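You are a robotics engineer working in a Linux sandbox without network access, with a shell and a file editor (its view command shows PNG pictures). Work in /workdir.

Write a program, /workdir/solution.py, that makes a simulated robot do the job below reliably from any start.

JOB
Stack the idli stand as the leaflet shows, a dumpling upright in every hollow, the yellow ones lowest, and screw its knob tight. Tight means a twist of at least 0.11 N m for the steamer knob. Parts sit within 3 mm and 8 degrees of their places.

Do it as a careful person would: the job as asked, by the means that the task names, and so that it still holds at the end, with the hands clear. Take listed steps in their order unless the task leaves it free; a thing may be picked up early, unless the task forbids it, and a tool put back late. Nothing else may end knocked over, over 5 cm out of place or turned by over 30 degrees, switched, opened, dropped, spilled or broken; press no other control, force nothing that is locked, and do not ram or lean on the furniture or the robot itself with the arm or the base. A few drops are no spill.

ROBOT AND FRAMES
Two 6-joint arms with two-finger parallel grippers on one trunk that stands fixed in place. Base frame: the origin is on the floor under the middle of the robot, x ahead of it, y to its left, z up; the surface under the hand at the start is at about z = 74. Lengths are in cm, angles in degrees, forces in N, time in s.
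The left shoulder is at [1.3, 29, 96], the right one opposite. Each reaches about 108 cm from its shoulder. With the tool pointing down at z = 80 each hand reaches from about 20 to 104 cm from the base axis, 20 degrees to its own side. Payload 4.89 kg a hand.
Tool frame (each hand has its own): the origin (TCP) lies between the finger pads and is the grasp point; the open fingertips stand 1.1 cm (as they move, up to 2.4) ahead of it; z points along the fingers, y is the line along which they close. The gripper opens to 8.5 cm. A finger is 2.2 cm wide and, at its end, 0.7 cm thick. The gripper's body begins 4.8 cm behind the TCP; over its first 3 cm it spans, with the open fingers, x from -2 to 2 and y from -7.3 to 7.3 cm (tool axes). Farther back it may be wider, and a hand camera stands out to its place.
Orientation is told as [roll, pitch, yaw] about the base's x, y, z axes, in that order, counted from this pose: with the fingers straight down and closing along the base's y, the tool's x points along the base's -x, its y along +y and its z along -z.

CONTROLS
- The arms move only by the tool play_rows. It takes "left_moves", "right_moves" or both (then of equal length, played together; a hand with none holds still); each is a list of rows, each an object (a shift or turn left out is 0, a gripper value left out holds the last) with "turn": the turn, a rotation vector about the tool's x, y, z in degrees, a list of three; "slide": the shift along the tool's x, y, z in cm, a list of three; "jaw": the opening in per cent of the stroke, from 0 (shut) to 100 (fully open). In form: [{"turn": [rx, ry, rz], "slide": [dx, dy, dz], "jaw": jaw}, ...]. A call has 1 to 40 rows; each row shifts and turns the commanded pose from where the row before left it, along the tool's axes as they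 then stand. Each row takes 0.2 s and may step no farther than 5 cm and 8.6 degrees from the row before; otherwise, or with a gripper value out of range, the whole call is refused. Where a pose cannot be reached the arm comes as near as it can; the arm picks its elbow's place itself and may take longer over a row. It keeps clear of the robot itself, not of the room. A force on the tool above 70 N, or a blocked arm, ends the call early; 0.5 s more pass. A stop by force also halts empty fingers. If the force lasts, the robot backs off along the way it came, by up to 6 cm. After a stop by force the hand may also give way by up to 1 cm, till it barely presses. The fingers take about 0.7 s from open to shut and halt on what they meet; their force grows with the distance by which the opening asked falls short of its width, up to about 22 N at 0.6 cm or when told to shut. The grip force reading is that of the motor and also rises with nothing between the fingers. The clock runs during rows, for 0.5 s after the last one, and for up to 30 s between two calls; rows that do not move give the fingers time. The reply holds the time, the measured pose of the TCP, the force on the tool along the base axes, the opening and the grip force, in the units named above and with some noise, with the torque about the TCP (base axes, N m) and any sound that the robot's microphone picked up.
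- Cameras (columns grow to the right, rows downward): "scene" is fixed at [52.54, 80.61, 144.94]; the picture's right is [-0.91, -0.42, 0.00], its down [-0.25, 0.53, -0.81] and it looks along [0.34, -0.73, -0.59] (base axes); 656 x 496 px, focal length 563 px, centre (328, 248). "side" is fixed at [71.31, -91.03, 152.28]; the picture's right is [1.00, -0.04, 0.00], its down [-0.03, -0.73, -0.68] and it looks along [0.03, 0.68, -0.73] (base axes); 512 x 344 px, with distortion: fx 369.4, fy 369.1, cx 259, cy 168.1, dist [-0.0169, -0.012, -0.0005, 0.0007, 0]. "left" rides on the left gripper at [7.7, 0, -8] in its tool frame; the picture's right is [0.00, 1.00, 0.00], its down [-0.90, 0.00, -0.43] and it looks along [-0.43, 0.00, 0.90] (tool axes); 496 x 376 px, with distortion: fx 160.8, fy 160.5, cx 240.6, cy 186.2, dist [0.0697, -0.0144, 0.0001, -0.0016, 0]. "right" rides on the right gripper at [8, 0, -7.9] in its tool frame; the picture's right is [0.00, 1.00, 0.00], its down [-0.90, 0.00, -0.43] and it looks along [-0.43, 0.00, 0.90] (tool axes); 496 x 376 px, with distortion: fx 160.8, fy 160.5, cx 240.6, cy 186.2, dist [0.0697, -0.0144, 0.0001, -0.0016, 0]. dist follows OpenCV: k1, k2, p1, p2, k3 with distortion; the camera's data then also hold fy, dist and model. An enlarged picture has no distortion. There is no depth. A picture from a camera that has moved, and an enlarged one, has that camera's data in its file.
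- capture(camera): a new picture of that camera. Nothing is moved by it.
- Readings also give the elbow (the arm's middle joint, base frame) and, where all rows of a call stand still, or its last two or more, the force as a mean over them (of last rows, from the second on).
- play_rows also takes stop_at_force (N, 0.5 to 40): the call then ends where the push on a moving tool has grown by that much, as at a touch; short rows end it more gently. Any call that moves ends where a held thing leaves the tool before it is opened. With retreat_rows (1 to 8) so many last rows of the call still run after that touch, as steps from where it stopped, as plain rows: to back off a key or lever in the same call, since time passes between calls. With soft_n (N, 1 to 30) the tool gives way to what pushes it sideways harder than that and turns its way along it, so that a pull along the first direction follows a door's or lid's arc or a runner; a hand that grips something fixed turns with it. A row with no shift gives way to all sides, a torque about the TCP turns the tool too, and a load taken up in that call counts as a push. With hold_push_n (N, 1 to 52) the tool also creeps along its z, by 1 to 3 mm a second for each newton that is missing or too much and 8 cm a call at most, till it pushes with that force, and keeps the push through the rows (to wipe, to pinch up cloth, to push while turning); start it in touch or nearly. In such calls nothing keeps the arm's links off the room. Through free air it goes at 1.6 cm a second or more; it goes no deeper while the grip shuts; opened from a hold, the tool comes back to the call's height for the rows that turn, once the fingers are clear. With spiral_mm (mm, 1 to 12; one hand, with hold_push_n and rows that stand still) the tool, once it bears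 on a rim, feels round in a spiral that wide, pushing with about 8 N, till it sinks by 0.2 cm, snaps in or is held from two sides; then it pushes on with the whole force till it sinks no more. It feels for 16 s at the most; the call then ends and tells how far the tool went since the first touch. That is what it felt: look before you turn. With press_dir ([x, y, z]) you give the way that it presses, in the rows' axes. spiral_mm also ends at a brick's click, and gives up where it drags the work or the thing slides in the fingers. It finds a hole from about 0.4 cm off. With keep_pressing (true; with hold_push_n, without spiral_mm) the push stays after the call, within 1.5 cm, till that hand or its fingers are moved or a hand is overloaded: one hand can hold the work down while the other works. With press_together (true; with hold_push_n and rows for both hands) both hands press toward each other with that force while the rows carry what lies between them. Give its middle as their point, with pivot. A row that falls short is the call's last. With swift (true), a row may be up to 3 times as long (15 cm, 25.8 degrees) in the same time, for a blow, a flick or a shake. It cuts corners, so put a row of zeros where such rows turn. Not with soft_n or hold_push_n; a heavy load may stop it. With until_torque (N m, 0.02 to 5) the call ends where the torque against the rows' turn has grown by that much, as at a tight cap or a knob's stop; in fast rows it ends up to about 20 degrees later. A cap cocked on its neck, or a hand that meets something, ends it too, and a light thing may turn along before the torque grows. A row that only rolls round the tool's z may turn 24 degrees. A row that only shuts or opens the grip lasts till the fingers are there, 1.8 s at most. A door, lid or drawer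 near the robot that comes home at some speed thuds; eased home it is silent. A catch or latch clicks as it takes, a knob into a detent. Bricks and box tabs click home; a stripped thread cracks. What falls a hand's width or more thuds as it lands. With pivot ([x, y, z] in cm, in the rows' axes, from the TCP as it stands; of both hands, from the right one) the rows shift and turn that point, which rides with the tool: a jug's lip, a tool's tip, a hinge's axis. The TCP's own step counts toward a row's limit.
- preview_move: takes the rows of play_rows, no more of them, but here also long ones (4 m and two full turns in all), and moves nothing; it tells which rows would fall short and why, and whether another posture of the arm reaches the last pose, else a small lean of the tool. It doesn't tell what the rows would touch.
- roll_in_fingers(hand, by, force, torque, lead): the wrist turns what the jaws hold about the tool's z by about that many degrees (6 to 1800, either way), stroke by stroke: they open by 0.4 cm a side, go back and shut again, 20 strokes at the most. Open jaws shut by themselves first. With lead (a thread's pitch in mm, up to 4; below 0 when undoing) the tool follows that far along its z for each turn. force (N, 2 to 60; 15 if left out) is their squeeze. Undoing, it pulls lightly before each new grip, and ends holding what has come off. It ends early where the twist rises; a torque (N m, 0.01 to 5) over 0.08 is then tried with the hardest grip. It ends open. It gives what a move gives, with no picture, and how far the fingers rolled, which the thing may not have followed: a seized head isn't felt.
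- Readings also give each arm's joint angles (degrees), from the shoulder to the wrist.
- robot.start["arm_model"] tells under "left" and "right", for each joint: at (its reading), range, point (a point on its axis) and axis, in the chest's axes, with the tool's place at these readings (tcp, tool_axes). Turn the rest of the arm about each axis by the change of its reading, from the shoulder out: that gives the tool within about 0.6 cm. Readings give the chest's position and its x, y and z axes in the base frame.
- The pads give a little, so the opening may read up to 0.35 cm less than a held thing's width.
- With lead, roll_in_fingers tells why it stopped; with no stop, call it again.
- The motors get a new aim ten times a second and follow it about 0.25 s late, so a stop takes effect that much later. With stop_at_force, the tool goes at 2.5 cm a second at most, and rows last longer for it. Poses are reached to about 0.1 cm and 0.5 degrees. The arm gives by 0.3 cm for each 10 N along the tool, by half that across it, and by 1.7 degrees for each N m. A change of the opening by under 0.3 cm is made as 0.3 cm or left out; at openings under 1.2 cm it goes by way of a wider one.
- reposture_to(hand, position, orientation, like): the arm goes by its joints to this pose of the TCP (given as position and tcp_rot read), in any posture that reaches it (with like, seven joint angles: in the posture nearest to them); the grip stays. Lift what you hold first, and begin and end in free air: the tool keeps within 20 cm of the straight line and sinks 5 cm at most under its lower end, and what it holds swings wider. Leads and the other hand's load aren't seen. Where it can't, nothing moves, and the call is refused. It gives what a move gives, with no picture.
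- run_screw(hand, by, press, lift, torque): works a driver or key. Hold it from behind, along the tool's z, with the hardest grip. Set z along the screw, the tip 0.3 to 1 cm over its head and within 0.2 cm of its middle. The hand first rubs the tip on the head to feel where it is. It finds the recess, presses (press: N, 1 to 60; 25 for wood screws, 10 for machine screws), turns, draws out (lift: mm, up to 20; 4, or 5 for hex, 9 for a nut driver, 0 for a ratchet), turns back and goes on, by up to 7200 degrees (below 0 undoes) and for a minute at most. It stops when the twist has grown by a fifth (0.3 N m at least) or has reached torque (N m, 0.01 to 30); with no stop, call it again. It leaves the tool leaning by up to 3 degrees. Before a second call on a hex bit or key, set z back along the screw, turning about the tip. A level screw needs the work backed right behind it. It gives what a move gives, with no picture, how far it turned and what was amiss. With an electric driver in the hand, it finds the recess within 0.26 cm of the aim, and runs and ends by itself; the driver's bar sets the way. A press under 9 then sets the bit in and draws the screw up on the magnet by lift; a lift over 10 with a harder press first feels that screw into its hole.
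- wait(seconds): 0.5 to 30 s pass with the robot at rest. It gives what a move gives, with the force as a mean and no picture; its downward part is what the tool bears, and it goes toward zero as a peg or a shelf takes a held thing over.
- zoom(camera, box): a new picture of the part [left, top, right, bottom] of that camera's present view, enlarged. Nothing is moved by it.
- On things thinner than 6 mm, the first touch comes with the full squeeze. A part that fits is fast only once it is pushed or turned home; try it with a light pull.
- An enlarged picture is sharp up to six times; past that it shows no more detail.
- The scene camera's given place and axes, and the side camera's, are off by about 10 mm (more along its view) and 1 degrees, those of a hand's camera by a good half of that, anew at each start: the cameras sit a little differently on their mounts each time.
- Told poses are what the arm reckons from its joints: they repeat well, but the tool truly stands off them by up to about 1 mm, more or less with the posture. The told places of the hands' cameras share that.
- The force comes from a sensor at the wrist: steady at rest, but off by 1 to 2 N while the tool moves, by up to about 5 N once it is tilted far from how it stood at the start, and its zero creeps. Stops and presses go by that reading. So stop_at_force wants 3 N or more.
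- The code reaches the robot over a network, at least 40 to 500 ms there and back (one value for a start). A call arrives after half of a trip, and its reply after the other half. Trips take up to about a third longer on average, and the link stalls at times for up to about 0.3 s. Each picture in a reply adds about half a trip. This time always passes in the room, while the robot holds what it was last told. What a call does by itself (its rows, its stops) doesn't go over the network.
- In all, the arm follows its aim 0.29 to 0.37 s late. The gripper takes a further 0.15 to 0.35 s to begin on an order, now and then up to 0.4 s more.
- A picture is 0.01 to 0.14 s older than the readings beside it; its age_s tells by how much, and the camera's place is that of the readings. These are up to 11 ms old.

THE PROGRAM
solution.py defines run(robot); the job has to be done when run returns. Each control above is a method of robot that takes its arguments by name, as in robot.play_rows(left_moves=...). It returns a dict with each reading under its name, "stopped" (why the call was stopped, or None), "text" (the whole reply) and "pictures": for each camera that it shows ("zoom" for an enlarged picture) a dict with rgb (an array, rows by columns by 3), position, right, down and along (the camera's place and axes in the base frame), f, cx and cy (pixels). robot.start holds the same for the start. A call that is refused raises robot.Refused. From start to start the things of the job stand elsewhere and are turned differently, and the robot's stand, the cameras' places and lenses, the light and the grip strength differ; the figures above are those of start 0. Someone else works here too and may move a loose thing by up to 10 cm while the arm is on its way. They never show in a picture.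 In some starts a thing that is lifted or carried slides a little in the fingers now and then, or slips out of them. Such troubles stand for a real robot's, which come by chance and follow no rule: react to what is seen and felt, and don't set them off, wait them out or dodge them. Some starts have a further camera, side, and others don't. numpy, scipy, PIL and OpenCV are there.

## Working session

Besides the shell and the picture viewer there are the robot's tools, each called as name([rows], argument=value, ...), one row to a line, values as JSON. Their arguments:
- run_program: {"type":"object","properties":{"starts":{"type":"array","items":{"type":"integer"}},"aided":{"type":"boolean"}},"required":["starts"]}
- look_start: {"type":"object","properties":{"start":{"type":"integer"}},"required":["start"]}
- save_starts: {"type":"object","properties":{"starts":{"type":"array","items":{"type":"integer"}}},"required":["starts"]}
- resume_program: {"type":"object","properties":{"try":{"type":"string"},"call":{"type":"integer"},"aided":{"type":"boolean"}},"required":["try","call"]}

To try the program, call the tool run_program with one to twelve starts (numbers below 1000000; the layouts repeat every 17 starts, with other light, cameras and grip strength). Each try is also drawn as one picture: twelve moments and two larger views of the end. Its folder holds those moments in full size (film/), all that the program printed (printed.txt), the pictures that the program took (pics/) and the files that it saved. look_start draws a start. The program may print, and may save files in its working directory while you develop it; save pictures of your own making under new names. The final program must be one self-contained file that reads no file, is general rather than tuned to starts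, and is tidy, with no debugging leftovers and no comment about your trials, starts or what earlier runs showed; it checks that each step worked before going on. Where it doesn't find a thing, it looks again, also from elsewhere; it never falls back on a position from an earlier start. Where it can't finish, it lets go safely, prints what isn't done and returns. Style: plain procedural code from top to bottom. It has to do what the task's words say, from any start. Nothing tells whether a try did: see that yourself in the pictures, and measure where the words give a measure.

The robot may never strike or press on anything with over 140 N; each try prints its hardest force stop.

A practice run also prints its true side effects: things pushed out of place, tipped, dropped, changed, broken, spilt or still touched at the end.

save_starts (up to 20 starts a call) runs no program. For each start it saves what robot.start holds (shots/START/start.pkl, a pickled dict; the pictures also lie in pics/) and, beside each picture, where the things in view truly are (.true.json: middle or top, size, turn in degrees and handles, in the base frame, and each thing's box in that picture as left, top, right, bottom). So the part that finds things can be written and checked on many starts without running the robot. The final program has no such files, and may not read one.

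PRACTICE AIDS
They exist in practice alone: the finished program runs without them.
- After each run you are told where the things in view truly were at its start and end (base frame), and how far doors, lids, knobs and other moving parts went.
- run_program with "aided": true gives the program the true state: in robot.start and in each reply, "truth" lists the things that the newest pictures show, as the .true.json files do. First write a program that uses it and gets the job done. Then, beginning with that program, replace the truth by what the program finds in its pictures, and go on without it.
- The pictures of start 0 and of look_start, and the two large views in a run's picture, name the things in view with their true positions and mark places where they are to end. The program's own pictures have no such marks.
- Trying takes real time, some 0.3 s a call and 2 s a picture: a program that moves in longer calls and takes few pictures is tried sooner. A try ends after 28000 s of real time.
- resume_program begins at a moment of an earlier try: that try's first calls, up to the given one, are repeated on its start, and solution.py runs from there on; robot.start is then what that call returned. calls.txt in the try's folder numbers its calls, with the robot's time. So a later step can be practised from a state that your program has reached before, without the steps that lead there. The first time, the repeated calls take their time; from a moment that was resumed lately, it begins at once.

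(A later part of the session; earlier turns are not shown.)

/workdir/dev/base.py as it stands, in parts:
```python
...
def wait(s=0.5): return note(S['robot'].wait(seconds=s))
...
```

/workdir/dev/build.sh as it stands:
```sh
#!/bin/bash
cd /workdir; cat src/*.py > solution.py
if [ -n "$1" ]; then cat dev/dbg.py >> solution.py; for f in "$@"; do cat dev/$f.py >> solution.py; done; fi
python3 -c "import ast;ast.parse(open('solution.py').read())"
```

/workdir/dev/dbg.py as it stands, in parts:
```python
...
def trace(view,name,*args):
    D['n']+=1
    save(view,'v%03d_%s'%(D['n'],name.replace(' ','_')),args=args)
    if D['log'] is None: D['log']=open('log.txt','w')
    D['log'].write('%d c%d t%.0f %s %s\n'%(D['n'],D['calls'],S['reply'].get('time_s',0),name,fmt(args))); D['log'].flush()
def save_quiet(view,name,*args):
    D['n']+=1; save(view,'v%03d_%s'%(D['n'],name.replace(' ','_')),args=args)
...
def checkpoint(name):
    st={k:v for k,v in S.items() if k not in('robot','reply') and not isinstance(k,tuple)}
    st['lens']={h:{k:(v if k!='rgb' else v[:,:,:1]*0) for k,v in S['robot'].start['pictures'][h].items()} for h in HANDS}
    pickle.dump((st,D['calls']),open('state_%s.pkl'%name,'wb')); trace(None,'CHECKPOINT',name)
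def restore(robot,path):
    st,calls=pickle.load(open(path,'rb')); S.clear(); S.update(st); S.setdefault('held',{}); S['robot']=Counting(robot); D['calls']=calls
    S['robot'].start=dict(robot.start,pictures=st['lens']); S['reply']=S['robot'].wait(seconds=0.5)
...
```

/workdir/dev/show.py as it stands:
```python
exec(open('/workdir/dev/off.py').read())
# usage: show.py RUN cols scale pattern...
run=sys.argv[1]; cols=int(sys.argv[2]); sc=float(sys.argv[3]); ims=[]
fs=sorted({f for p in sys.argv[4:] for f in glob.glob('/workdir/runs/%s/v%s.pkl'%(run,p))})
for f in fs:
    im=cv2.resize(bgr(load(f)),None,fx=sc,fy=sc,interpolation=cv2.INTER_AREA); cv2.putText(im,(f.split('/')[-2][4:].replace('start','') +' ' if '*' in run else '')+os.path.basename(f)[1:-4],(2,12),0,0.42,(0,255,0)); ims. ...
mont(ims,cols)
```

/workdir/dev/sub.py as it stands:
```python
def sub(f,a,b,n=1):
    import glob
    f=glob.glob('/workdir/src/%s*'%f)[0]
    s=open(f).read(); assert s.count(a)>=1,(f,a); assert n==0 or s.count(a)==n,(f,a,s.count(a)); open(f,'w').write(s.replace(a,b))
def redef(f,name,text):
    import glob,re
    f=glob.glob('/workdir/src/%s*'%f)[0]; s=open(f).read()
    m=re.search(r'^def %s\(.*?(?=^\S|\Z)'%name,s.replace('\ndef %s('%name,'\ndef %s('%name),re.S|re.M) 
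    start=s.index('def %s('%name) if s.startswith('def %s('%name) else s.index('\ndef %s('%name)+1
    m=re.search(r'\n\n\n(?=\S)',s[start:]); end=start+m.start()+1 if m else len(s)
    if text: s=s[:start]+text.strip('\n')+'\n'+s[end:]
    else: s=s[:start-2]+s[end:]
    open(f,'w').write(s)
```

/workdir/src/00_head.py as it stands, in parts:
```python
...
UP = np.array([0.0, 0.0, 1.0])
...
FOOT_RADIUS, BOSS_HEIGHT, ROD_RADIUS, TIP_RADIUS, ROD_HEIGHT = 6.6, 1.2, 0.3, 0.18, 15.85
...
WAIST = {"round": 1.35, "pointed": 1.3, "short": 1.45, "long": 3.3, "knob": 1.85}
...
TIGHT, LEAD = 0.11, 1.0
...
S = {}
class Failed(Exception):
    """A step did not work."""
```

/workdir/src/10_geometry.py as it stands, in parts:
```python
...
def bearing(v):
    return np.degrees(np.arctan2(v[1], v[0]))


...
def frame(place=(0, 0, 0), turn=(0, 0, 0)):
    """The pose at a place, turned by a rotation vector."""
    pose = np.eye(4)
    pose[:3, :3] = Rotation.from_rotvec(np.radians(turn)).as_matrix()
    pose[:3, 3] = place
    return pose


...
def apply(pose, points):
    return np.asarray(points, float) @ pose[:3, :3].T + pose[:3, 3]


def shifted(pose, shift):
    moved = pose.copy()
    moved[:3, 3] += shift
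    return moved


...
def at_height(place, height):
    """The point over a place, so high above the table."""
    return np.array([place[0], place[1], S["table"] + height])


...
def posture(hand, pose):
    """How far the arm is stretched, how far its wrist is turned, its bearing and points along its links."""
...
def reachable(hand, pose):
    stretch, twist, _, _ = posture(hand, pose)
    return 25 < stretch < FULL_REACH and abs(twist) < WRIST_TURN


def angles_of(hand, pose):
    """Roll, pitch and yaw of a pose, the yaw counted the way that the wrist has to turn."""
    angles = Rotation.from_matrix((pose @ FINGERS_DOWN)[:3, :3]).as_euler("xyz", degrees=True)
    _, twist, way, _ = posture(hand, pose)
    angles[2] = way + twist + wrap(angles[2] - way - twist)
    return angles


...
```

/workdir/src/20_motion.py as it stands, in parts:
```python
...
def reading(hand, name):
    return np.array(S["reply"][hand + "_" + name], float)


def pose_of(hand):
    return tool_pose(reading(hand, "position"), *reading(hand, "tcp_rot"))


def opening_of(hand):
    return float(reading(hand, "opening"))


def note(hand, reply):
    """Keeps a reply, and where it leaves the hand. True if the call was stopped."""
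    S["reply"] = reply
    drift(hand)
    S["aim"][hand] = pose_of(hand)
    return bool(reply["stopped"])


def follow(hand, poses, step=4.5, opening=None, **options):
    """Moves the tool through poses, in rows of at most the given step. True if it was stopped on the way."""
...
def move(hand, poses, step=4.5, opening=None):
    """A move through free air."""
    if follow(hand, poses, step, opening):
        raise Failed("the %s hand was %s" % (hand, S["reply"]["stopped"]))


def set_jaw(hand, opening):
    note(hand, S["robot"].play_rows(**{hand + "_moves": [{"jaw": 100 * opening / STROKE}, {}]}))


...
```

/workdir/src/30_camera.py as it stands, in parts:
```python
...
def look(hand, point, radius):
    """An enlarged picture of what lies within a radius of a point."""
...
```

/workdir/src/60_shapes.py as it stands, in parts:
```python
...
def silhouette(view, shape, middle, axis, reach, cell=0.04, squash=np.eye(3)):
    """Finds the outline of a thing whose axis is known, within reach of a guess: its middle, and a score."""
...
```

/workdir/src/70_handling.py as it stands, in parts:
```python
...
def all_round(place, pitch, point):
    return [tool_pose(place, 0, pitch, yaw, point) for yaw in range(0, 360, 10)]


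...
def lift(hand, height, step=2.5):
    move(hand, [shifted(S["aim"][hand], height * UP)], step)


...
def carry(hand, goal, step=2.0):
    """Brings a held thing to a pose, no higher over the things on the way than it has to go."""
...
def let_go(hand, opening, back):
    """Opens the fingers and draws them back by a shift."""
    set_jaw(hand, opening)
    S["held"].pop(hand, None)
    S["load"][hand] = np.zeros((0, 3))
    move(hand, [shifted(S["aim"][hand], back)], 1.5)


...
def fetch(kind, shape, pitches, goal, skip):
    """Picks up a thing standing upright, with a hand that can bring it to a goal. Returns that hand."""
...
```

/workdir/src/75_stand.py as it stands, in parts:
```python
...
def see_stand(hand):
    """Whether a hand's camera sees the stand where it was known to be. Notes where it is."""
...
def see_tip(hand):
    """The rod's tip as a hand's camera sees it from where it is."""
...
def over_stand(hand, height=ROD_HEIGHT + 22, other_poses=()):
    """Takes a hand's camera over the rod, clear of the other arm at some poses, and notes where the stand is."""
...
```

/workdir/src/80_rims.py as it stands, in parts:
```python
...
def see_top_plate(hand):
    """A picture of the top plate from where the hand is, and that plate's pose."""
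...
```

```bash
cd /workdir; python3 - <<'E'
exec(open('dev/sub.py').read())
redef('80','screw_knob','''
def seat_knob():
    """Fetches the knob and sets it on the rod's tip. Returns the hand that holds it there."""
    hand = fetch("knob", "knob", (0,), at_height(S["foot"]["at"], ROD_HEIGHT - 3), "rod")
    held = S["held"][hand]
    for _ in range(3):
        hover = at_height(S["foot"]["at"], ROD_HEIGHT + WAIST["knob"] + 1.5)
        poses = [pose for pose in all_round(hover, 0, held["point"] + [3.5, 0, 0]) if reachable(hand, pose @ frame((3.5, 0, 0)))]
        if not poses:
            raise Failed("the rod is out of reach")
        carry(hand, min(poses, key=lambda pose: abs(posture(hand, pose)[1]) + 50 * max(0, posture(hand, pose)[0] - 78)))
        if see_stand(hand):
            break
    else:
        raise Failed("the stand was not found")
    tip, middle = see_tip(hand), apply(pose_of(hand), held["point"] * [1, 0, 1])
    view = look(hand, middle, 3.0)
    seen, score = silhouette(view, "knob", middle, UP, 0.8)
    trace(view, "held knob", (seen - middle) @ pose_of(hand)[:3, :3], score, held["point"], opening_of(hand), angles_of(hand, pose_of(hand)), posture(hand, pose_of(hand))[:2])
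    pose = shifted(S["aim"][hand], tip + (WAIST["knob"] + 0.5) * UP - middle)
    move(hand, [shifted(pose, 1.0 * UP), pose], 1.5)
    save_quiet(look(hand, tip, 3), "hover")
    S["tip"] = tip
    return hand
''')
E
cat > dev/k1.py <<'E'
def run(robot):
    restore(robot,'/workdir/runs/022_start40/state_spacer_4.pkl')
    hand=seat_knob(); checkpoint('k'); tip=S['tip']; pose=S['aim'][hand]
    def rep(name):
        print(name, S['reply']['text'][:900].replace('\n',' | ')); trace(look(hand,tip,8),name,pose_of(hand)[:3,3]-pose[:3,3]+0.5*UP,reading(hand,'force'),reading(hand,'torque'),S['reply']['stopped'])
    follow(hand, [shifted(pose, -1.6 * UP)], 0.2, stop_at_force=4.0); rep('down')
    note(hand, S["robot"].play_rows(**{hand + "_moves": [{}, {}]}, hold_push_n=8, spiral_mm=3)); rep('spiral')
    for _ in range(7):
        note(hand, S["robot"].roll_in_fingers(hand=hand, by=720, force=20, torque=0.16, lead=LEAD)); rep('roll')
        if S["reply"]["stopped"]: break
    let_go(hand, 6.0, 3 * UP); over_stand(hand); see_top_plate(hand)
E
dev/build.sh k1
```

```text
(no output)
```

resume_program(try="022_start40", call=868)

```text
start 40: the program ran to its end; ended at 1750 s after 38 calls; force stops 0; side effects: none; picture: runs/031_start40/film.png
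truly, at the start (base frame, cm): steamer foot middle [96.7, -11.8, 81.9], turned 169.0 degrees; short spacer middle [84.4, -3.5, 75.0], turned 81.0 degrees; steamer plate middle [72.0, 7.0, 75.2], turned -90.0 degrees; round dumpling middle [72.7, -22.2, 75.5], turned -135.0 degrees; round dumpling middle [73.3, -67.1, 75.5], turned -49.0 degrees; round dumpling middle [94.9, -33.5, 75.5], turned -180.0 degrees; round dumpling middle [89.6, -25.1, 75.5], turned 123.0 degrees; long spacer middle [63.9, -6.4, 76.2], turned 174.0 degrees; steamer plate middle [76.7, 29.4, 75.2], turned -75.0 degrees; pointed dumpling middle [68.6, -43.7, 76.8], turned 60.0 degrees; pointed dumpling middle [70.2, -15.8, 75.8], turned -77.0 degrees; pointed dumpling middle [96.0, -56.8, 75.8], turned 98.0 degrees; pointed dumpling middle [82.5, -59.8, 75.8], turned -38.0 degrees; long spacer middle [64.5, -22.3, 76.2], turned 97.0 degrees; steamer plate middle [92.0, 14.0, 75.2], turned -50.0 degrees; pointed dumpling middle [77.4, -16.2, 75.8], turned 82.0 degrees
truly, at the end (base frame, cm): steamer foot middle [87.4, -10.2, 81.9], turned 164.0 degrees; short spacer middle [87.4, -10.2, 76.2], turned 148.0 degrees; steamer plate middle [87.4, -10.2, 77.2], turned -95.0 degrees; round dumpling middle [90.8, -14.2, 77.8], turned 86.0 degrees; round dumpling middle [91.5, -6.8, 77.8], turned 168.0 degrees; round dumpling middle [83.4, -13.6, 77.8], turned 144.0 degrees; round dumpling middle [84.0, -6.3, 77.8], turned 127.0 degrees; long spacer middle [87.4, -10.2, 79.7], turned -131.0 degrees; steamer plate middle [87.5, -10.3, 86.6], turned -97.0 degrees; pointed dumpling middle [84.1, -6.3, 87.5], turned 115.0 degrees; pointed dumpling middle [90.6, -14.4, 82.8], turned 85.0 degrees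; pointed dumpling middle [83.4, -13.8, 87.5], turned 113.0 degrees; pointed dumpling middle [91.6, -7.1, 87.5], turned 36.0 degrees; long spacer middle [87.4, -10.2, 84.4], turned 172.0 degrees; steamer plate middle [87.5, -10.2, 81.9], turned -97.0 degrees; pointed dumpling middle [84.3, -6.2, 82.8], turned -127.0 degrees
_s: 1667.0 | left_position: [48.2, 54.12, 101.9] | left_tcp_rot: [0.3, 0.2, 110.0] | left_force: [0.2, 0.8, 0.1] | left_mean force: [0.25, 0.84, 0.19] | left_torque: [-0.12, 0.05, -0.01] | left_opening: 3.05 | left_grasp_force: 0.0 | left_joint angles: [-33.9, -7.2, 0.0, 115.0, 107.4, 89.9, 76.2] | left_elbow: [1.89, 38.4, 138.2] | right_position: [87.46, -10.19, 92.7] | right_tcp_rot: [0.6, -0.5, -109.4] | right_force: [0.0, 0.1, -0.3] | right_mean force: [0.51, 0.1, -0.31] | right_torque: [-0.01, 0.0, -0.03] | right_opening: 4.2 | right_grasp_force: 0.0 | right_joint angles: [12.7, 61.0, 0.0, 28.7, 89.9, 90.8, 122.2] | right_elbow: [42.1, -33.1, 116.61] | chest position: [0.0, 0.0, 96.02] | chest axes: [[1.0, 0.0, 0.0], [0.0, 1.0, 0.0], [0.0, 0.0, 1.0]] | fingers rolled: 720.0 | strokes: 5
roll time_s: 1719.5 | left_position: [48.2, 54.11, 101.9] | left_tcp_rot: [0.3, 0.2, 110.0] | left_force: [-0.1, 0.6, 0.1] | left_mean force: [-0.07, 0.73, 0.16] | left_torque: [-0.08, 0.01, -0.01] | left_opening: 3.05 | left_grasp_force: 0.1 | left_joint angles: [-33.9, -7.2, 0.0, 115.0, 107.4, 89.9, 76.2] | left_elbow: [1.89, 38.4, 138.2] | right_position: [87.59, -10.13, 92.58] | right_tcp_rot: [0.3, -0.4, -109.8] | right_force: [0.4, -0.3, -0.3] | right_mean force: [0.04, -0.55, -0.47] | right_torque: [0.03, 0.04, -0.02] | right_opening: 4.25 | right_grasp_force: 0.1 | right_joint angles: [12.7, 61.6, 0.0, 27.6, 89.2, 90.5, 122.4] | right_elbow: [42.3, -33.11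, 116.21] | chest position: [0.0, 0.0, 96.02] | chest axes: [[1.0, 0.0, 0.0], [0.0, 1.0, 0.0], [0.0, 0.0, 1.0]] | fingers rolled: 720.0 | strokes: 5
roll time_s: 1742.9 | left_position: [48.2, 54.12, 101.9] | left_tcp_rot: [0.3, 0.2, 110.0] | left_force: [-0.1, 0.4, 0.6] | left_mean force: [0.02, 0.54, 0.63] | left_torque: [-0.04, 0.01, 0.0] | left_opening: 3.05 | left_grasp_force: 0.1 | left_joint angles: [-33.9, -7.2, 0.0, 115.0, 107.4, 89.9, 76.2] | left_elbow: [1.89, 38.4, 138.2] | right_position: [87.57, -10.11, 92.63] | right_tcp_rot: [-0.4, -0.2, 40.0] | right_force: [0.7, -0.4, -1.1] | right_mean force: [0.75, -0.07, -0.97] | right_torque: [0.07, 0.06, -0.04] | right_opening: 4.25 | right_grasp_force: 0.1 | right_joint angles: [12.6, 61.1, 0.0, 28.4, 89.9, 90.3, -27.3] | right_elbow: [42.18, -33.2, 116.49] | chest position: [0.0, 0.0, 96.02] | chest axes: [[1.0, 0.0, 0.0], [0.0, 1.0, 0.0], [0.0, 0.0, 1.0]] | fingers rolled: 8.0 | strokes: 2 | stopped: the twist at the wrist rose to the torque asked for
```

View /tmp/v0.png

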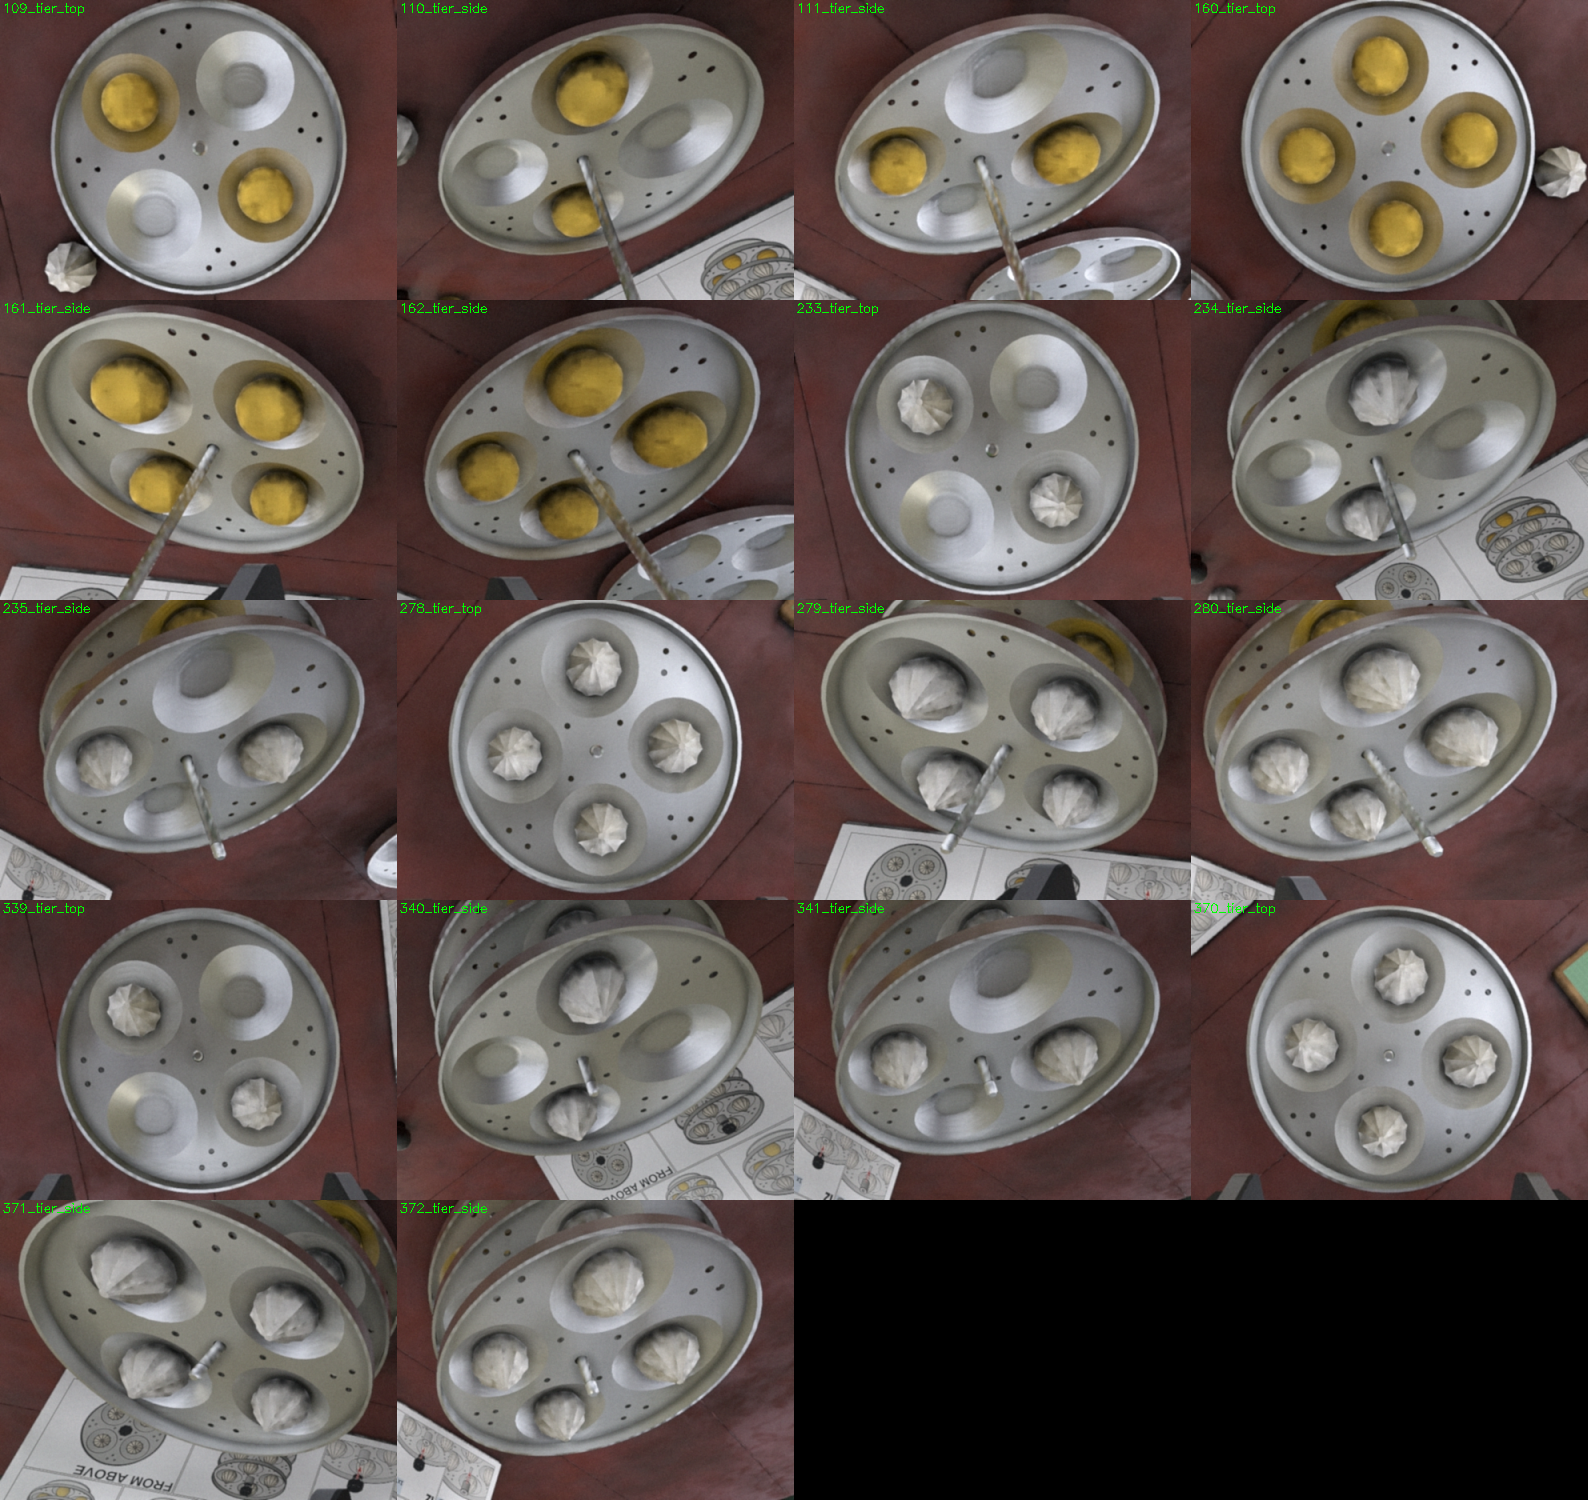

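```bash
cd /workdir; cat runs/031_start40/log.txt | cut -c1-250; grep -o 'fingers rolled.*' runs/031_start40/printed.txt; grep '^spiral' runs/031_start40/printed.txt | cut -c700-; python3 dev/show.py 031_start40 4 0.8 '*'
```

```text
1 c875 t1521 rests [ 89.42 -34.9   75.64] [(0.79, 'knob', 0, 1.8), (0.61, 'knob', 180, 1.7), (0.56, 'knob', 67, 1.5)]
3 c877 t1525 sight knob [0.09 0.08 0.  ] 0.75
4 c881 t1531 squeeze 0.00 2.88 27.8
5 c882 t1532 carry [ 6  6  6  6  6  6  6  6  6  6  6  6  6 10 10 10 10 13 13 14 14 17 18 18 19 19 19 19 19 19 19 19 19 19 20 20]
6 c885 t1542 stand [0.11 0.05 0.  ] 0.79
7 c886 t1542 tip [0.01 0.01 0.  ] 0.61
8 c887 t1542 held knob [-0.01  0.07 -0.01] 0.49 [-0.07 -0.07  1.66] 2.88 [  -0.1   -0.1 -109.6] 77.89 -120.22
10 c889 t1544 CHECKPOINT k
11 c890 t1544 REPLY play_rows stopped in row 6 (right hand): the force on the tool changed by as muc [] [(2.88, 27.8, [1.9, 0.6, -0.1]), (3.05, 0.0, [-0.5, 0.9, -0.1])]
12 c891 t1546 down [-0.07  0.02 -0.03] [ 1.9  0.6 -0.1] [-0.09  0.24 -0.03] stopped in row 6 (right hand): the force on the tool changed by as much as was asked; the commanded pose now lies on the row's line, as far along as the tool got
13 c893 t1564 spiral [-0.23 -0.24 -0.36] [8.3 0.5 6.1] [-0.04  0.09  0.  ] None
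14 c895 t1615 roll [-0.29 -0.32 -0.52] [ 0.6  0.4 -0.8] [-0.05  0.08 -0.02] None
15 c897 t1667 roll [-0.3  -0.3  -0.56] [ 0.   0.1 -0.3] [-0.01  0.   -0.03] None
16 c899 t1720 roll [-0.17 -0.24 -0.68] [ 0.4 -0.3 -0.3] [ 0.03  0.04 -0.02] None
17 c900 t1720 REPLY roll_in_fingers the twist at the wrist rose to the torque asked for [] [(4.25, 0.1, [0.7, -0.4, -1.1]), (3.05, 0.1, [-0.1, 0.4, 0.6])]
18 c901 t1743 roll [-0.19 -0.22 -0.63] [ 0.7 -0.4 -1.1] [ 0.07  0.06 -0.04] the twist at the wrist rose to the torque asked for
19 c903 t1746 over 3
20 c905 t1750 stand [-0.28 -0.37  0.  ] 0.97
21 c906 t1750 top plate 0.71 [ 0.02  0.02 -0.05] 82.44 0.42
fingers rolled: 720.0 | strokes: 5
fingers rolled: 720.0 | strokes: 5
fingers rolled: 720.0 | strokes: 5
fingers rolled: 8.0 | strokes: 2 | stopped: the twist at the wrist rose to the torque asked for
a turn about the tool's z of: [50.0, -290.0] | the right tool went since the first touch: [-0.14, -0.28, -0.03] | chest position: [0.0, 0.0, 96.02] | chest axes: [[1.0, 0.0, 0.0], [0.0, 1.0, 0.0], [0.0, 0.0, 1.0]]
```

View /tmp/v0.png

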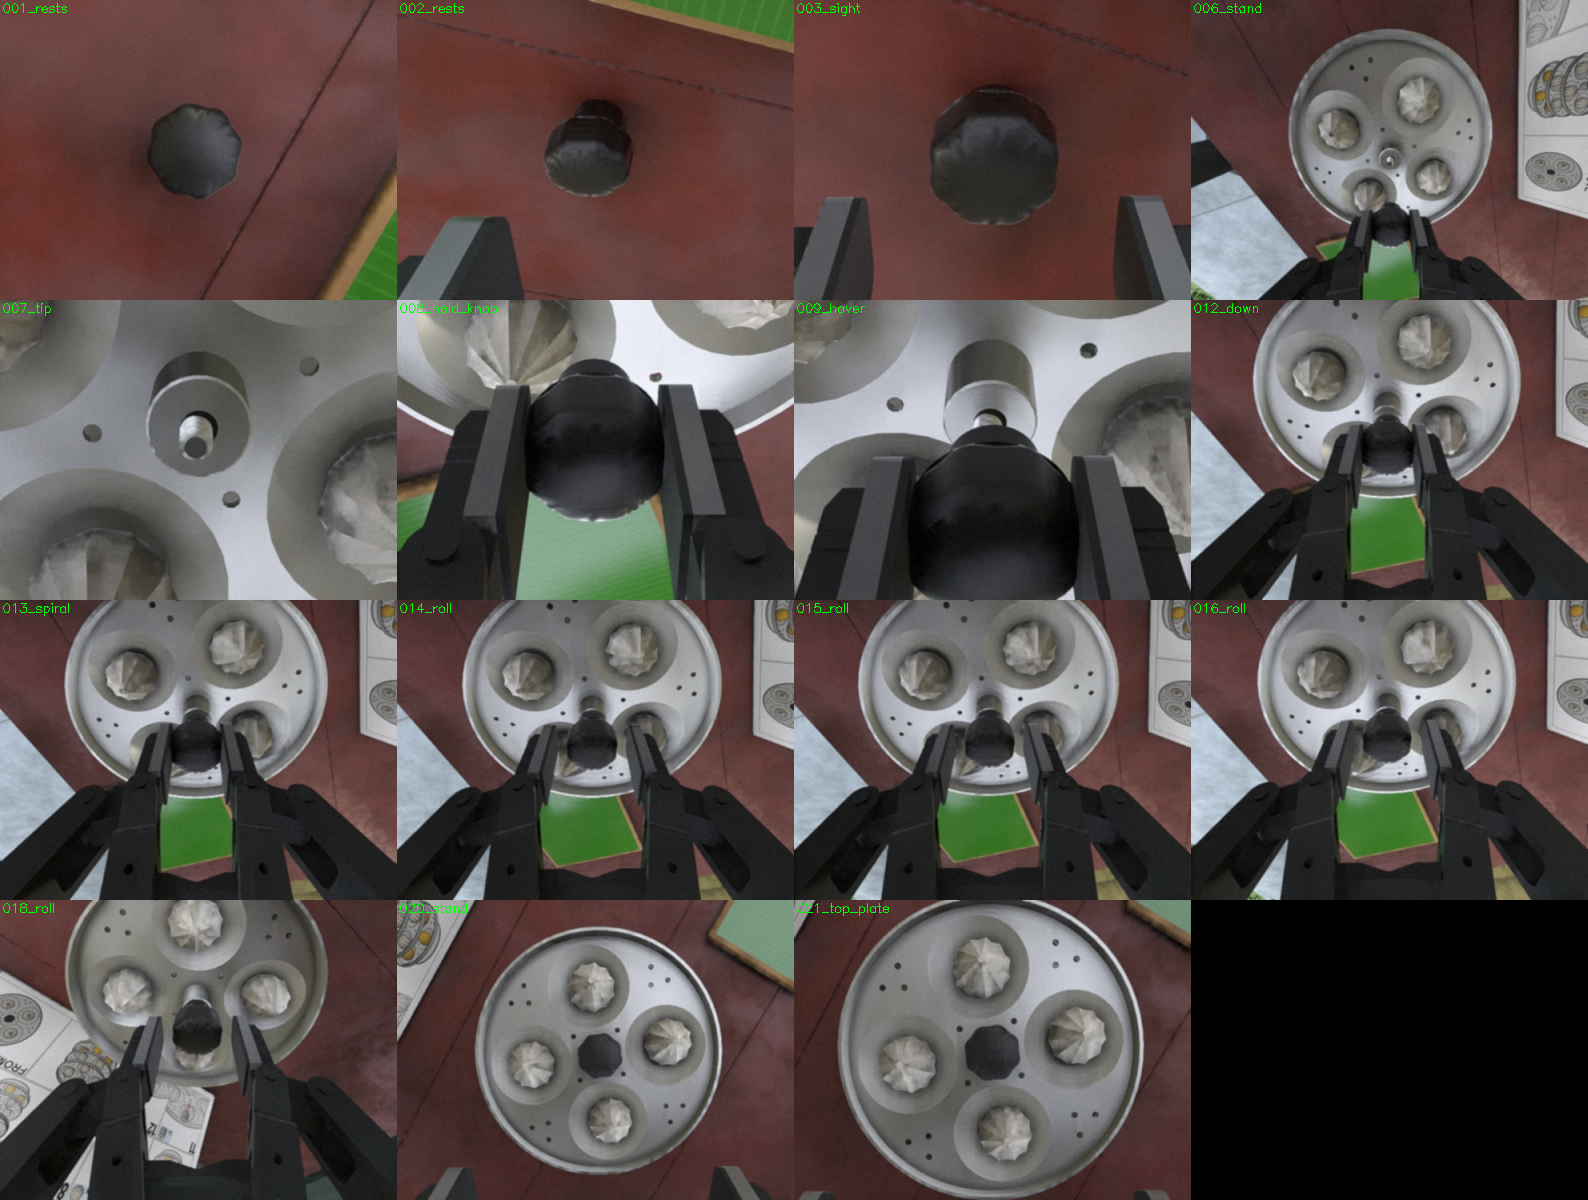

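```bash
cd /workdir; tail -22 runs/031_start40/calls.txt | cut -c1-200; grep '^spiral' runs/031_start40/printed.txt | cut -c500-800
cat > dev/k2.py <<'E'
def run(robot):
    restore(robot,'/workdir/runs/031_start40/state_k.pkl'); hand='right'; S['aim'][hand]=pose_of(hand); log=open('k.txt','w')
    def rep(name):
        tq=[]
        for _ in range(3):
            note(hand,S['robot'].wait(seconds=0.5)); tq.append(reading(hand,'torque')[2])
        v,p=see_top_plate(hand)
        log.write('%s yaw %.1f plate %.1f tq %s F %s z %.2f\n'%(name,angles_of(hand,pose_of(hand))[2],bearing(p[:3,0]),np.array(tq),reading(hand,'force'),pose_of(hand)[2,3])); log.flush()
    rep('open'); set_jaw(hand,0); rep('shut')
    for n,d in ((14,2),(24,-2),(20,2)):
        for i in range(n):
            note(hand,S['robot'].play_rows(right_moves=[{'turn':[0,0,d]},{}])); rep('turn %d'%d)
    set_jaw(hand,5)
E
dev/build.sh k2
```

```text
885 1542.6 s zoom
886 1542.7 s zoom
887 1542.8 s zoom
888 1544.5 s play_rows
889 1544.6 s zoom
890 1546.4 s play_rows
891 1546.4 s zoom
892 1564.0 s play_rows
893 1564.0 s zoom
894 1615.3 s roll_in_fingers
895 1615.4 s zoom
896 1667.0 s roll_in_fingers
897 1667.1 s zoom
898 1719.5 s roll_in_fingers
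899 1719.5 s zoom
900 1742.9 s roll_in_fingers
901 1743.0 s zoom
902 1744.7 s play_rows
903 1746.2 s play_rows
904 1749.6 s play_rows
905 1749.7 s zoom
906 1749.9 s zoom
torque: [-0.04, 0.09, 0.0] | right_opening: 2.88 | right_grasp_force: 27.3 | right_joint angles: [12.5, 60.9, 0.0, 28.6, 90.0, 90.0, 122.6] | right_elbow: [42.08, -33.31, 116.71] | right joints allow a turn about the tool's z of: [50.0, -290.0] | the right tool went since the first touch: [-0.14, -0.
```

resume_program(try="031_start40", call=900)

```text
start 40: the program ran to its end; ended at 2006 s after 301 calls; force stops 0; side effects: none; picture: runs/032_start40/film.png
truly, at the start (base frame, cm): steamer foot middle [96.7, -11.8, 81.9], turned 169.0 degrees; short spacer middle [84.4, -3.5, 75.0], turned 81.0 degrees; steamer plate middle [72.0, 7.0, 75.2], turned -90.0 degrees; round dumpling middle [72.7, -22.2, 75.5], turned -135.0 degrees; round dumpling middle [73.3, -67.1, 75.5], turned -49.0 degrees; round dumpling middle [94.9, -33.5, 75.5], turned -180.0 degrees; round dumpling middle [89.6, -25.1, 75.5], turned 123.0 degrees; long spacer middle [63.9, -6.4, 76.2], turned 174.0 degrees; steamer plate middle [76.7, 29.4, 75.2], turned -75.0 degrees; pointed dumpling middle [68.6, -43.7, 76.8], turned 60.0 degrees; pointed dumpling middle [70.2, -15.8, 75.8], turned -77.0 degrees; pointed dumpling middle [96.0, -56.8, 75.8], turned 98.0 degrees; pointed dumpling middle [82.5, -59.8, 75.8], turned -38.0 degrees; long spacer middle [64.5, -22.3, 76.2], turned 97.0 degrees; steamer plate middle [92.0, 14.0, 75.2], turned -50.0 degrees; pointed dumpling middle [77.4, -16.2, 75.8], turned 82.0 degrees
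truly, at the end (base frame, cm): steamer foot middle [87.8, -9.7, 81.9], turned 160.0 degrees; steamer plate middle [87.8, -9.7, 77.2], turned -99.0 degrees; round dumpling middle [92.1, -6.5, 77.8], turned 163.0 degrees; round dumpling middle [83.6, -12.4, 77.8], turned 139.0 degrees; round dumpling middle [84.7, -5.3, 77.8], turned 122.0 degrees; steamer plate middle [87.8, -9.7, 86.6], turned -102.0 degrees; pointed dumpling middle [84.8, -5.5, 87.5], turned 110.0 degrees; pointed dumpling middle [83.4, -12.9, 87.5], turned 109.0 degrees; pointed dumpling middle [92.2, -6.9, 87.5], turned 31.0 degrees; steamer plate middle [87.8, -9.6, 81.9], turned -102.0 degrees; pointed dumpling middle [85.0, -5.2, 82.8], turned -132.0 degrees; pointed dumpling middle [90.5, -14.1, 87.5], turned 131.0 degrees; pointed dumpling middle [83.6, -12.4, 82.8], turned 49.0 degrees; pointed dumpling middle [92.3, -6.7, 82.8], turned -118.0 degrees; short spacer middle [87.8, -9.7, 87.9], turned 130.0 degrees; steamer knob middle [87.8, -9.7, 90.3], turned 17.0 degrees
```

```bash
cd /workdir; cat runs/032_start40/k.txt
```

```text
open yaw 50.8 plate 84.7 tq [-0.03 -0.03 -0.03] F [ 0.6 -0.3 -0.7] z 92.46
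shut yaw 50.9 plate 84.7 tq [-0.02 -0.01  0.01] F [ 1.2  0.1 -0.6] z 92.47
turn 2 yaw 48.9 plate 84.6 tq [0.09 0.08 0.05] F [ 1.7 -0.7 -1.2] z 92.47
turn 2 yaw 46.7 plate 84.5 tq [0.09 0.06 0.06] F [ 1.6  0.4 -0.4] z 92.47
turn 2 yaw 44.8 plate 84.4 tq [0.08 0.05 0.04] F [ 1.3  0.5 -0.5] z 92.47
turn 2 yaw 43.0 plate 84.2 tq [0.1  0.07 0.05] F [ 1.4 -0.2 -0.6] z 92.47
turn 2 yaw 40.7 plate 83.9 tq [0.11 0.07 0.06] F [ 1.4  0.5 -1. ] z 92.47
turn 2 yaw 38.8 plate 83.8 tq [0.11 0.08 0.05] F [ 0.9  0.2 -1.2] z 92.47
turn 2 yaw 37.0 plate 83.6 tq [0.12 0.07 0.05] F [ 1.   0.1 -0.6] z 92.47
turn 2 yaw 34.8 plate 83.1 tq [0.12 0.07 0.06] F [ 0.7  0.  -0.7] z 92.47
turn 2 yaw 33.0 plate 82.9 tq [0.13 0.08 0.05] F [ 1.7  0.  -1. ] z 92.47
turn 2 yaw 30.8 plate 81.8 tq [0.08 0.05 0.04] F [ 1.7  0.  -1.2] z 92.47
turn 2 yaw 28.9 plate 81.6 tq [0.14 0.08 0.06] F [ 1.5  0.2 -0.9] z 92.47
turn 2 yaw 26.9 plate 80.5 tq [0.1  0.07 0.06] F [ 1.9  0.1 -1.4] z 92.47
turn 2 yaw 25.1 plate 80.3 tq [0.15 0.11 0.08] F [ 1.3 -0.1 -0.7] z 92.48
turn 2 yaw 23.0 plate 79.1 tq [0.19 0.11 0.1 ] F [ 1.  -0.5 -1. ] z 92.48
turn -2 yaw 24.7 plate 79.3 tq [-0.17 -0.11 -0.05] F [ 1.9  0.6 -1. ] z 92.48
turn -2 yaw 26.7 plate 79.5 tq [-0.15 -0.06 -0.03] F [ 1.6 -0.1 -0.7] z 92.48
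turn -2 yaw 28.7 plate 79.7 tq [-0.13 -0.07 -0.02] F [ 1.1  0.4 -0.9] z 92.48
turn -2 yaw 30.4 plate 79.9 tq [-0.16 -0.07 -0.05] F [ 1.2  0.1 -1. ] z 92.48
turn -2 yaw 32.4 plate 80.0 tq [-0.1  -0.07 -0.04] F [ 0.9  0.3 -0.8] z 92.47
turn -2 yaw 34.5 plate 80.3 tq [-0.2  -0.13 -0.1 ] F [ 0.6  0.1 -0.9] z 92.47
turn -2 yaw 36.5 plate 80.4 tq [-0.12 -0.08 -0.04] F [ 1.  -0.4 -1. ] z 92.47
turn -2 yaw 38.4 plate 80.5 tq [-0.13 -0.06 -0.04] F [ 1.7 -0.1 -0.7] z 92.48
turn -2 yaw 40.6 plate 80.7 tq [-0.15 -0.07 -0.06] F [ 2.6  0.2 -1.1] z 92.48
turn -2 yaw 42.6 plate 80.9 tq [-0.11 -0.09 -0.06] F [ 3.1  0.4 -0.5] z 92.49
turn -2 yaw 44.5 plate 81.0 tq [-0.11 -0.08 -0.06] F [ 2.7  0.3 -0.4] z 92.49
turn -2 yaw 46.5 plate 81.3 tq [-0.11 -0.08 -0.09] F [ 3.7  0.8 -0.4] z 92.49
turn -2 yaw 48.4 plate 81.4 tq [-0.07 -0.08 -0.06] F [ 2.   0.8 -0.6] z 92.50
turn -2 yaw 50.6 plate 81.5 tq [-0.11 -0.07 -0.06] F [ 2.6  0.8 -0.6] z 92.50
turn -2 yaw 52.6 plate 81.8 tq [-0.07 -0.06 -0.02] F [-1.5 -1.5 -0.5] z 92.50
turn -2 yaw 54.6 plate 81.8 tq [-0.07 -0.06 -0.05] F [ 0.6  2.2 -0.5] z 92.49
turn -2 yaw 56.6 plate 81.9 tq [-0.09 -0.06 -0.06] F [-0.4 -1.3 -0.5] z 92.50
turn -2 yaw 58.7 plate 82.0 tq [-0.09 -0.07 -0.07] F [ 0.6  0.1 -1.3] z 92.50
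turn -2 yaw 60.8 plate 82.1 tq [-0.08 -0.07 -0.06] F [ 0.8 -0.4 -0.7] z 92.49
turn -2 yaw 62.5 plate 82.5 tq [-0.09 -0.07 -0.07] F [ 3.9  0.9 -1. ] z 92.49
turn -2 yaw 64.5 plate 82.6 tq [-0.04 -0.02 -0.03] F [4.3 1.  0.1] z 92.49
turn -2 yaw 66.4 plate 82.8 tq [-0.06 -0.03 -0.04] F [ 2.   0.3 -0.4] z 92.49
turn -2 yaw 68.5 plate 82.8 tq [-0.05 -0.05 -0.03] F [ 1.   0.1 -1. ] z 92.48
turn -2 yaw 70.5 plate 82.9 tq [-0.03 -0.02 -0.03] F [ 2.5 -0.2 -1. ] z 92.48
turn 2 yaw 68.5 plate 82.6 tq [ 0.03 -0.03 -0.03] F [-0.6 -1.3 -0.7] z 92.48
turn 2 yaw 66.8 plate 82.1 tq [0.02 0.   0.  ] F [-0.3  2.6 -0.9] z 92.48
turn 2 yaw 64.8 plate 81.9 tq [ 0.01 -0.01 -0.01] F [ 3.5  0.1 -0.1] z 92.48
turn 2 yaw 62.7 plate 81.8 tq [ 0.01 -0.02 -0.02] F [ 1.5 -0.2 -1.1] z 92.48
turn 2 yaw 60.7 plate 81.3 tq [ 0.03 -0.01 -0.02] F [ 1.1 -1.7 -0.6] z 92.48
turn 2 yaw 58.8 plate 81.0 tq [0.04 0.01 0.01] F [-1.6 -1.5 -0.3] z 92.48
turn 2 yaw 56.9 plate 80.9 tq [0.03 0.01 0.  ] F [ 1.8 -0.3 -0.7] z 92.48
turn 2 yaw 54.9 plate 80.7 tq [0.04 0.03 0.01] F [ 3.3  0.3 -0.3] z 92.47
turn 2 yaw 52.8 plate 80.7 tq [0.04 0.01 0.01] F [ 1.7  0.  -0.9] z 92.47
turn 2 yaw 50.9 plate 80.1 tq [0.06 0.03 0.01] F [-1.2 -1.8 -0.6] z 92.48
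turn 2 yaw 48.9 plate 79.6 tq [0.06 0.03 0.02] F [-2.  -1.7 -0.5] z 92.48
turn 2 yaw 46.7 plate 79.4 tq [0.11 0.05 0.03] F [ 1.9  0.1 -1. ] z 92.48
turn 2 yaw 44.8 plate 79.3 tq [0.07 0.02 0.  ] F [ 1.7  0.1 -0.9] z 92.47
turn 2 yaw 42.8 plate 79.1 tq [0.08 0.04 0.02] F [-1.6 -1.  -0.7] z 92.47
turn 2 yaw 40.9 plate 79.0 tq [0.08 0.05 0.03] F [ 1.5 -0.1 -1.1] z 92.47
turn 2 yaw 38.8 plate 78.8 tq [0.1  0.06 0.04] F [ 0.8  0.  -1.2] z 92.47
turn 2 yaw 36.8 plate 78.3 tq [0.05 0.03 0.03] F [-1.9 -1.5 -1. ] z 92.47
turn 2 yaw 34.9 plate 78.1 tq [0.09 0.07 0.04] F [ 1.3  0.  -0.7] z 92.47
turn 2 yaw 32.9 plate 77.9 tq [0.16 0.09 0.06] F [ 1.5  0.2 -0.5] z 92.47
turn 2 yaw 30.6 plate 77.4 tq [0.11 0.07 0.03] F [ 1.3 -0.2 -0.3] z 92.47
```

```bash
cd /workdir; cat > dev/k3.py <<'E'
def run(robot):
    restore(robot,'/workdir/runs/031_start40/state_k.pkl'); hand='right'; S['aim'][hand]=pose_of(hand); log=open('k.txt','w')
    def rep(name):
        r=S['reply']; v,p=see_top_plate(hand); y=angles_of(hand,pose_of(hand))[2]
        log.write('%s t %.1f yaw %.1f plate %.1f rel %.1f at %s tq %s F %s z %.2f o %.2f %s %s\n'%(name,r['time_s'],y,bearing(p[:3,0]),bearing(p[:3,0])-y,p[:2,3],reading(hand,'torque'),reading(hand,'force'),pose_of(hand)[2,3],opening_of(hand),str(r['stopped'])[:60],[l for l in r['text'].split('\n') if 'sound' in l.lower() or 'heard' in l.lower()])); log.flush()
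    rep('open'); set_jaw(hand,0); rep('shut')
    for tq in (0.1,0.13,0.16,0.2,0.24,0.28,0.35,0.45,0.6,0.8):
        note(hand,S['robot'].play_rows(right_moves=[{},{},{}],hold_push_n=15)); note(hand,S['robot'].wait(seconds=2)); rep('push')
        note(hand,S['robot'].play_rows(right_moves=[{'turn':[0,0,2.5]}]*16,hold_push_n=15,until_torque=tq)); rep('turn %.2f'%tq)
        if posture(hand,pose_of(hand))[1]<-125: break
    set_jaw(hand,5); lift(hand,4); over_stand(hand)
E
dev/build.sh k3
```

```text
(no output)
```

resume_program(try="031_start40", call=900)

```text
start 40: the program ran to its end; ended at 1813 s after 58 calls; force stops 0; side effects: none; picture: runs/033_start40/film.png
truly, at the start (base frame, cm): steamer foot middle [96.7, -11.8, 81.9], turned 169.0 degrees; short spacer middle [84.4, -3.5, 75.0], turned 81.0 degrees; steamer plate middle [72.0, 7.0, 75.2], turned -90.0 degrees; round dumpling middle [72.7, -22.2, 75.5], turned -135.0 degrees; round dumpling middle [73.3, -67.1, 75.5], turned -49.0 degrees; round dumpling middle [94.9, -33.5, 75.5], turned -180.0 degrees; round dumpling middle [89.6, -25.1, 75.5], turned 123.0 degrees; long spacer middle [63.9, -6.4, 76.2], turned 174.0 degrees; steamer plate middle [76.7, 29.4, 75.2], turned -75.0 degrees; pointed dumpling middle [68.6, -43.7, 76.8], turned 60.0 degrees; pointed dumpling middle [70.2, -15.8, 75.8], turned -77.0 degrees; pointed dumpling middle [96.0, -56.8, 75.8], turned 98.0 degrees; pointed dumpling middle [82.5, -59.8, 75.8], turned -38.0 degrees; long spacer middle [64.5, -22.3, 76.2], turned 97.0 degrees; steamer plate middle [92.0, 14.0, 75.2], turned -50.0 degrees; pointed dumpling middle [77.4, -16.2, 75.8], turned 82.0 degrees
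truly, at the end (base frame, cm): steamer foot middle [88.1, -9.5, 81.9], turned 164.0 degrees; steamer plate middle [88.1, -9.5, 77.2], turned -96.0 degrees; round dumpling middle [92.2, -6.1, 77.8], turned 166.0 degrees; round dumpling middle [84.8, -5.3, 77.8], turned 126.0 degrees; steamer plate middle [88.2, -9.5, 86.6], turned -98.0 degrees; pointed dumpling middle [84.9, -5.5, 87.5], turned 113.0 degrees; pointed dumpling middle [84.0, -13.0, 87.5], turned 112.0 degrees; pointed dumpling middle [92.3, -6.4, 87.5], turned 35.0 degrees; steamer plate middle [88.2, -9.5, 81.9], turned -98.0 degrees; pointed dumpling middle [85.1, -5.2, 82.8], turned -128.0 degrees; pointed dumpling middle [91.1, -13.7, 87.5], turned 135.0 degrees; pointed dumpling middle [84.1, -12.5, 82.8], turned 53.0 degrees; pointed dumpling middle [92.5, -6.2, 82.8], turned -114.0 degrees; short spacer middle [88.2, -9.5, 87.9], turned 134.0 degrees; steamer knob middle [88.1, -9.5, 90.3], turned -16.0 degrees; leaflet middle [117.5, -9.9, 87.3], turned -91.0 degrees
```

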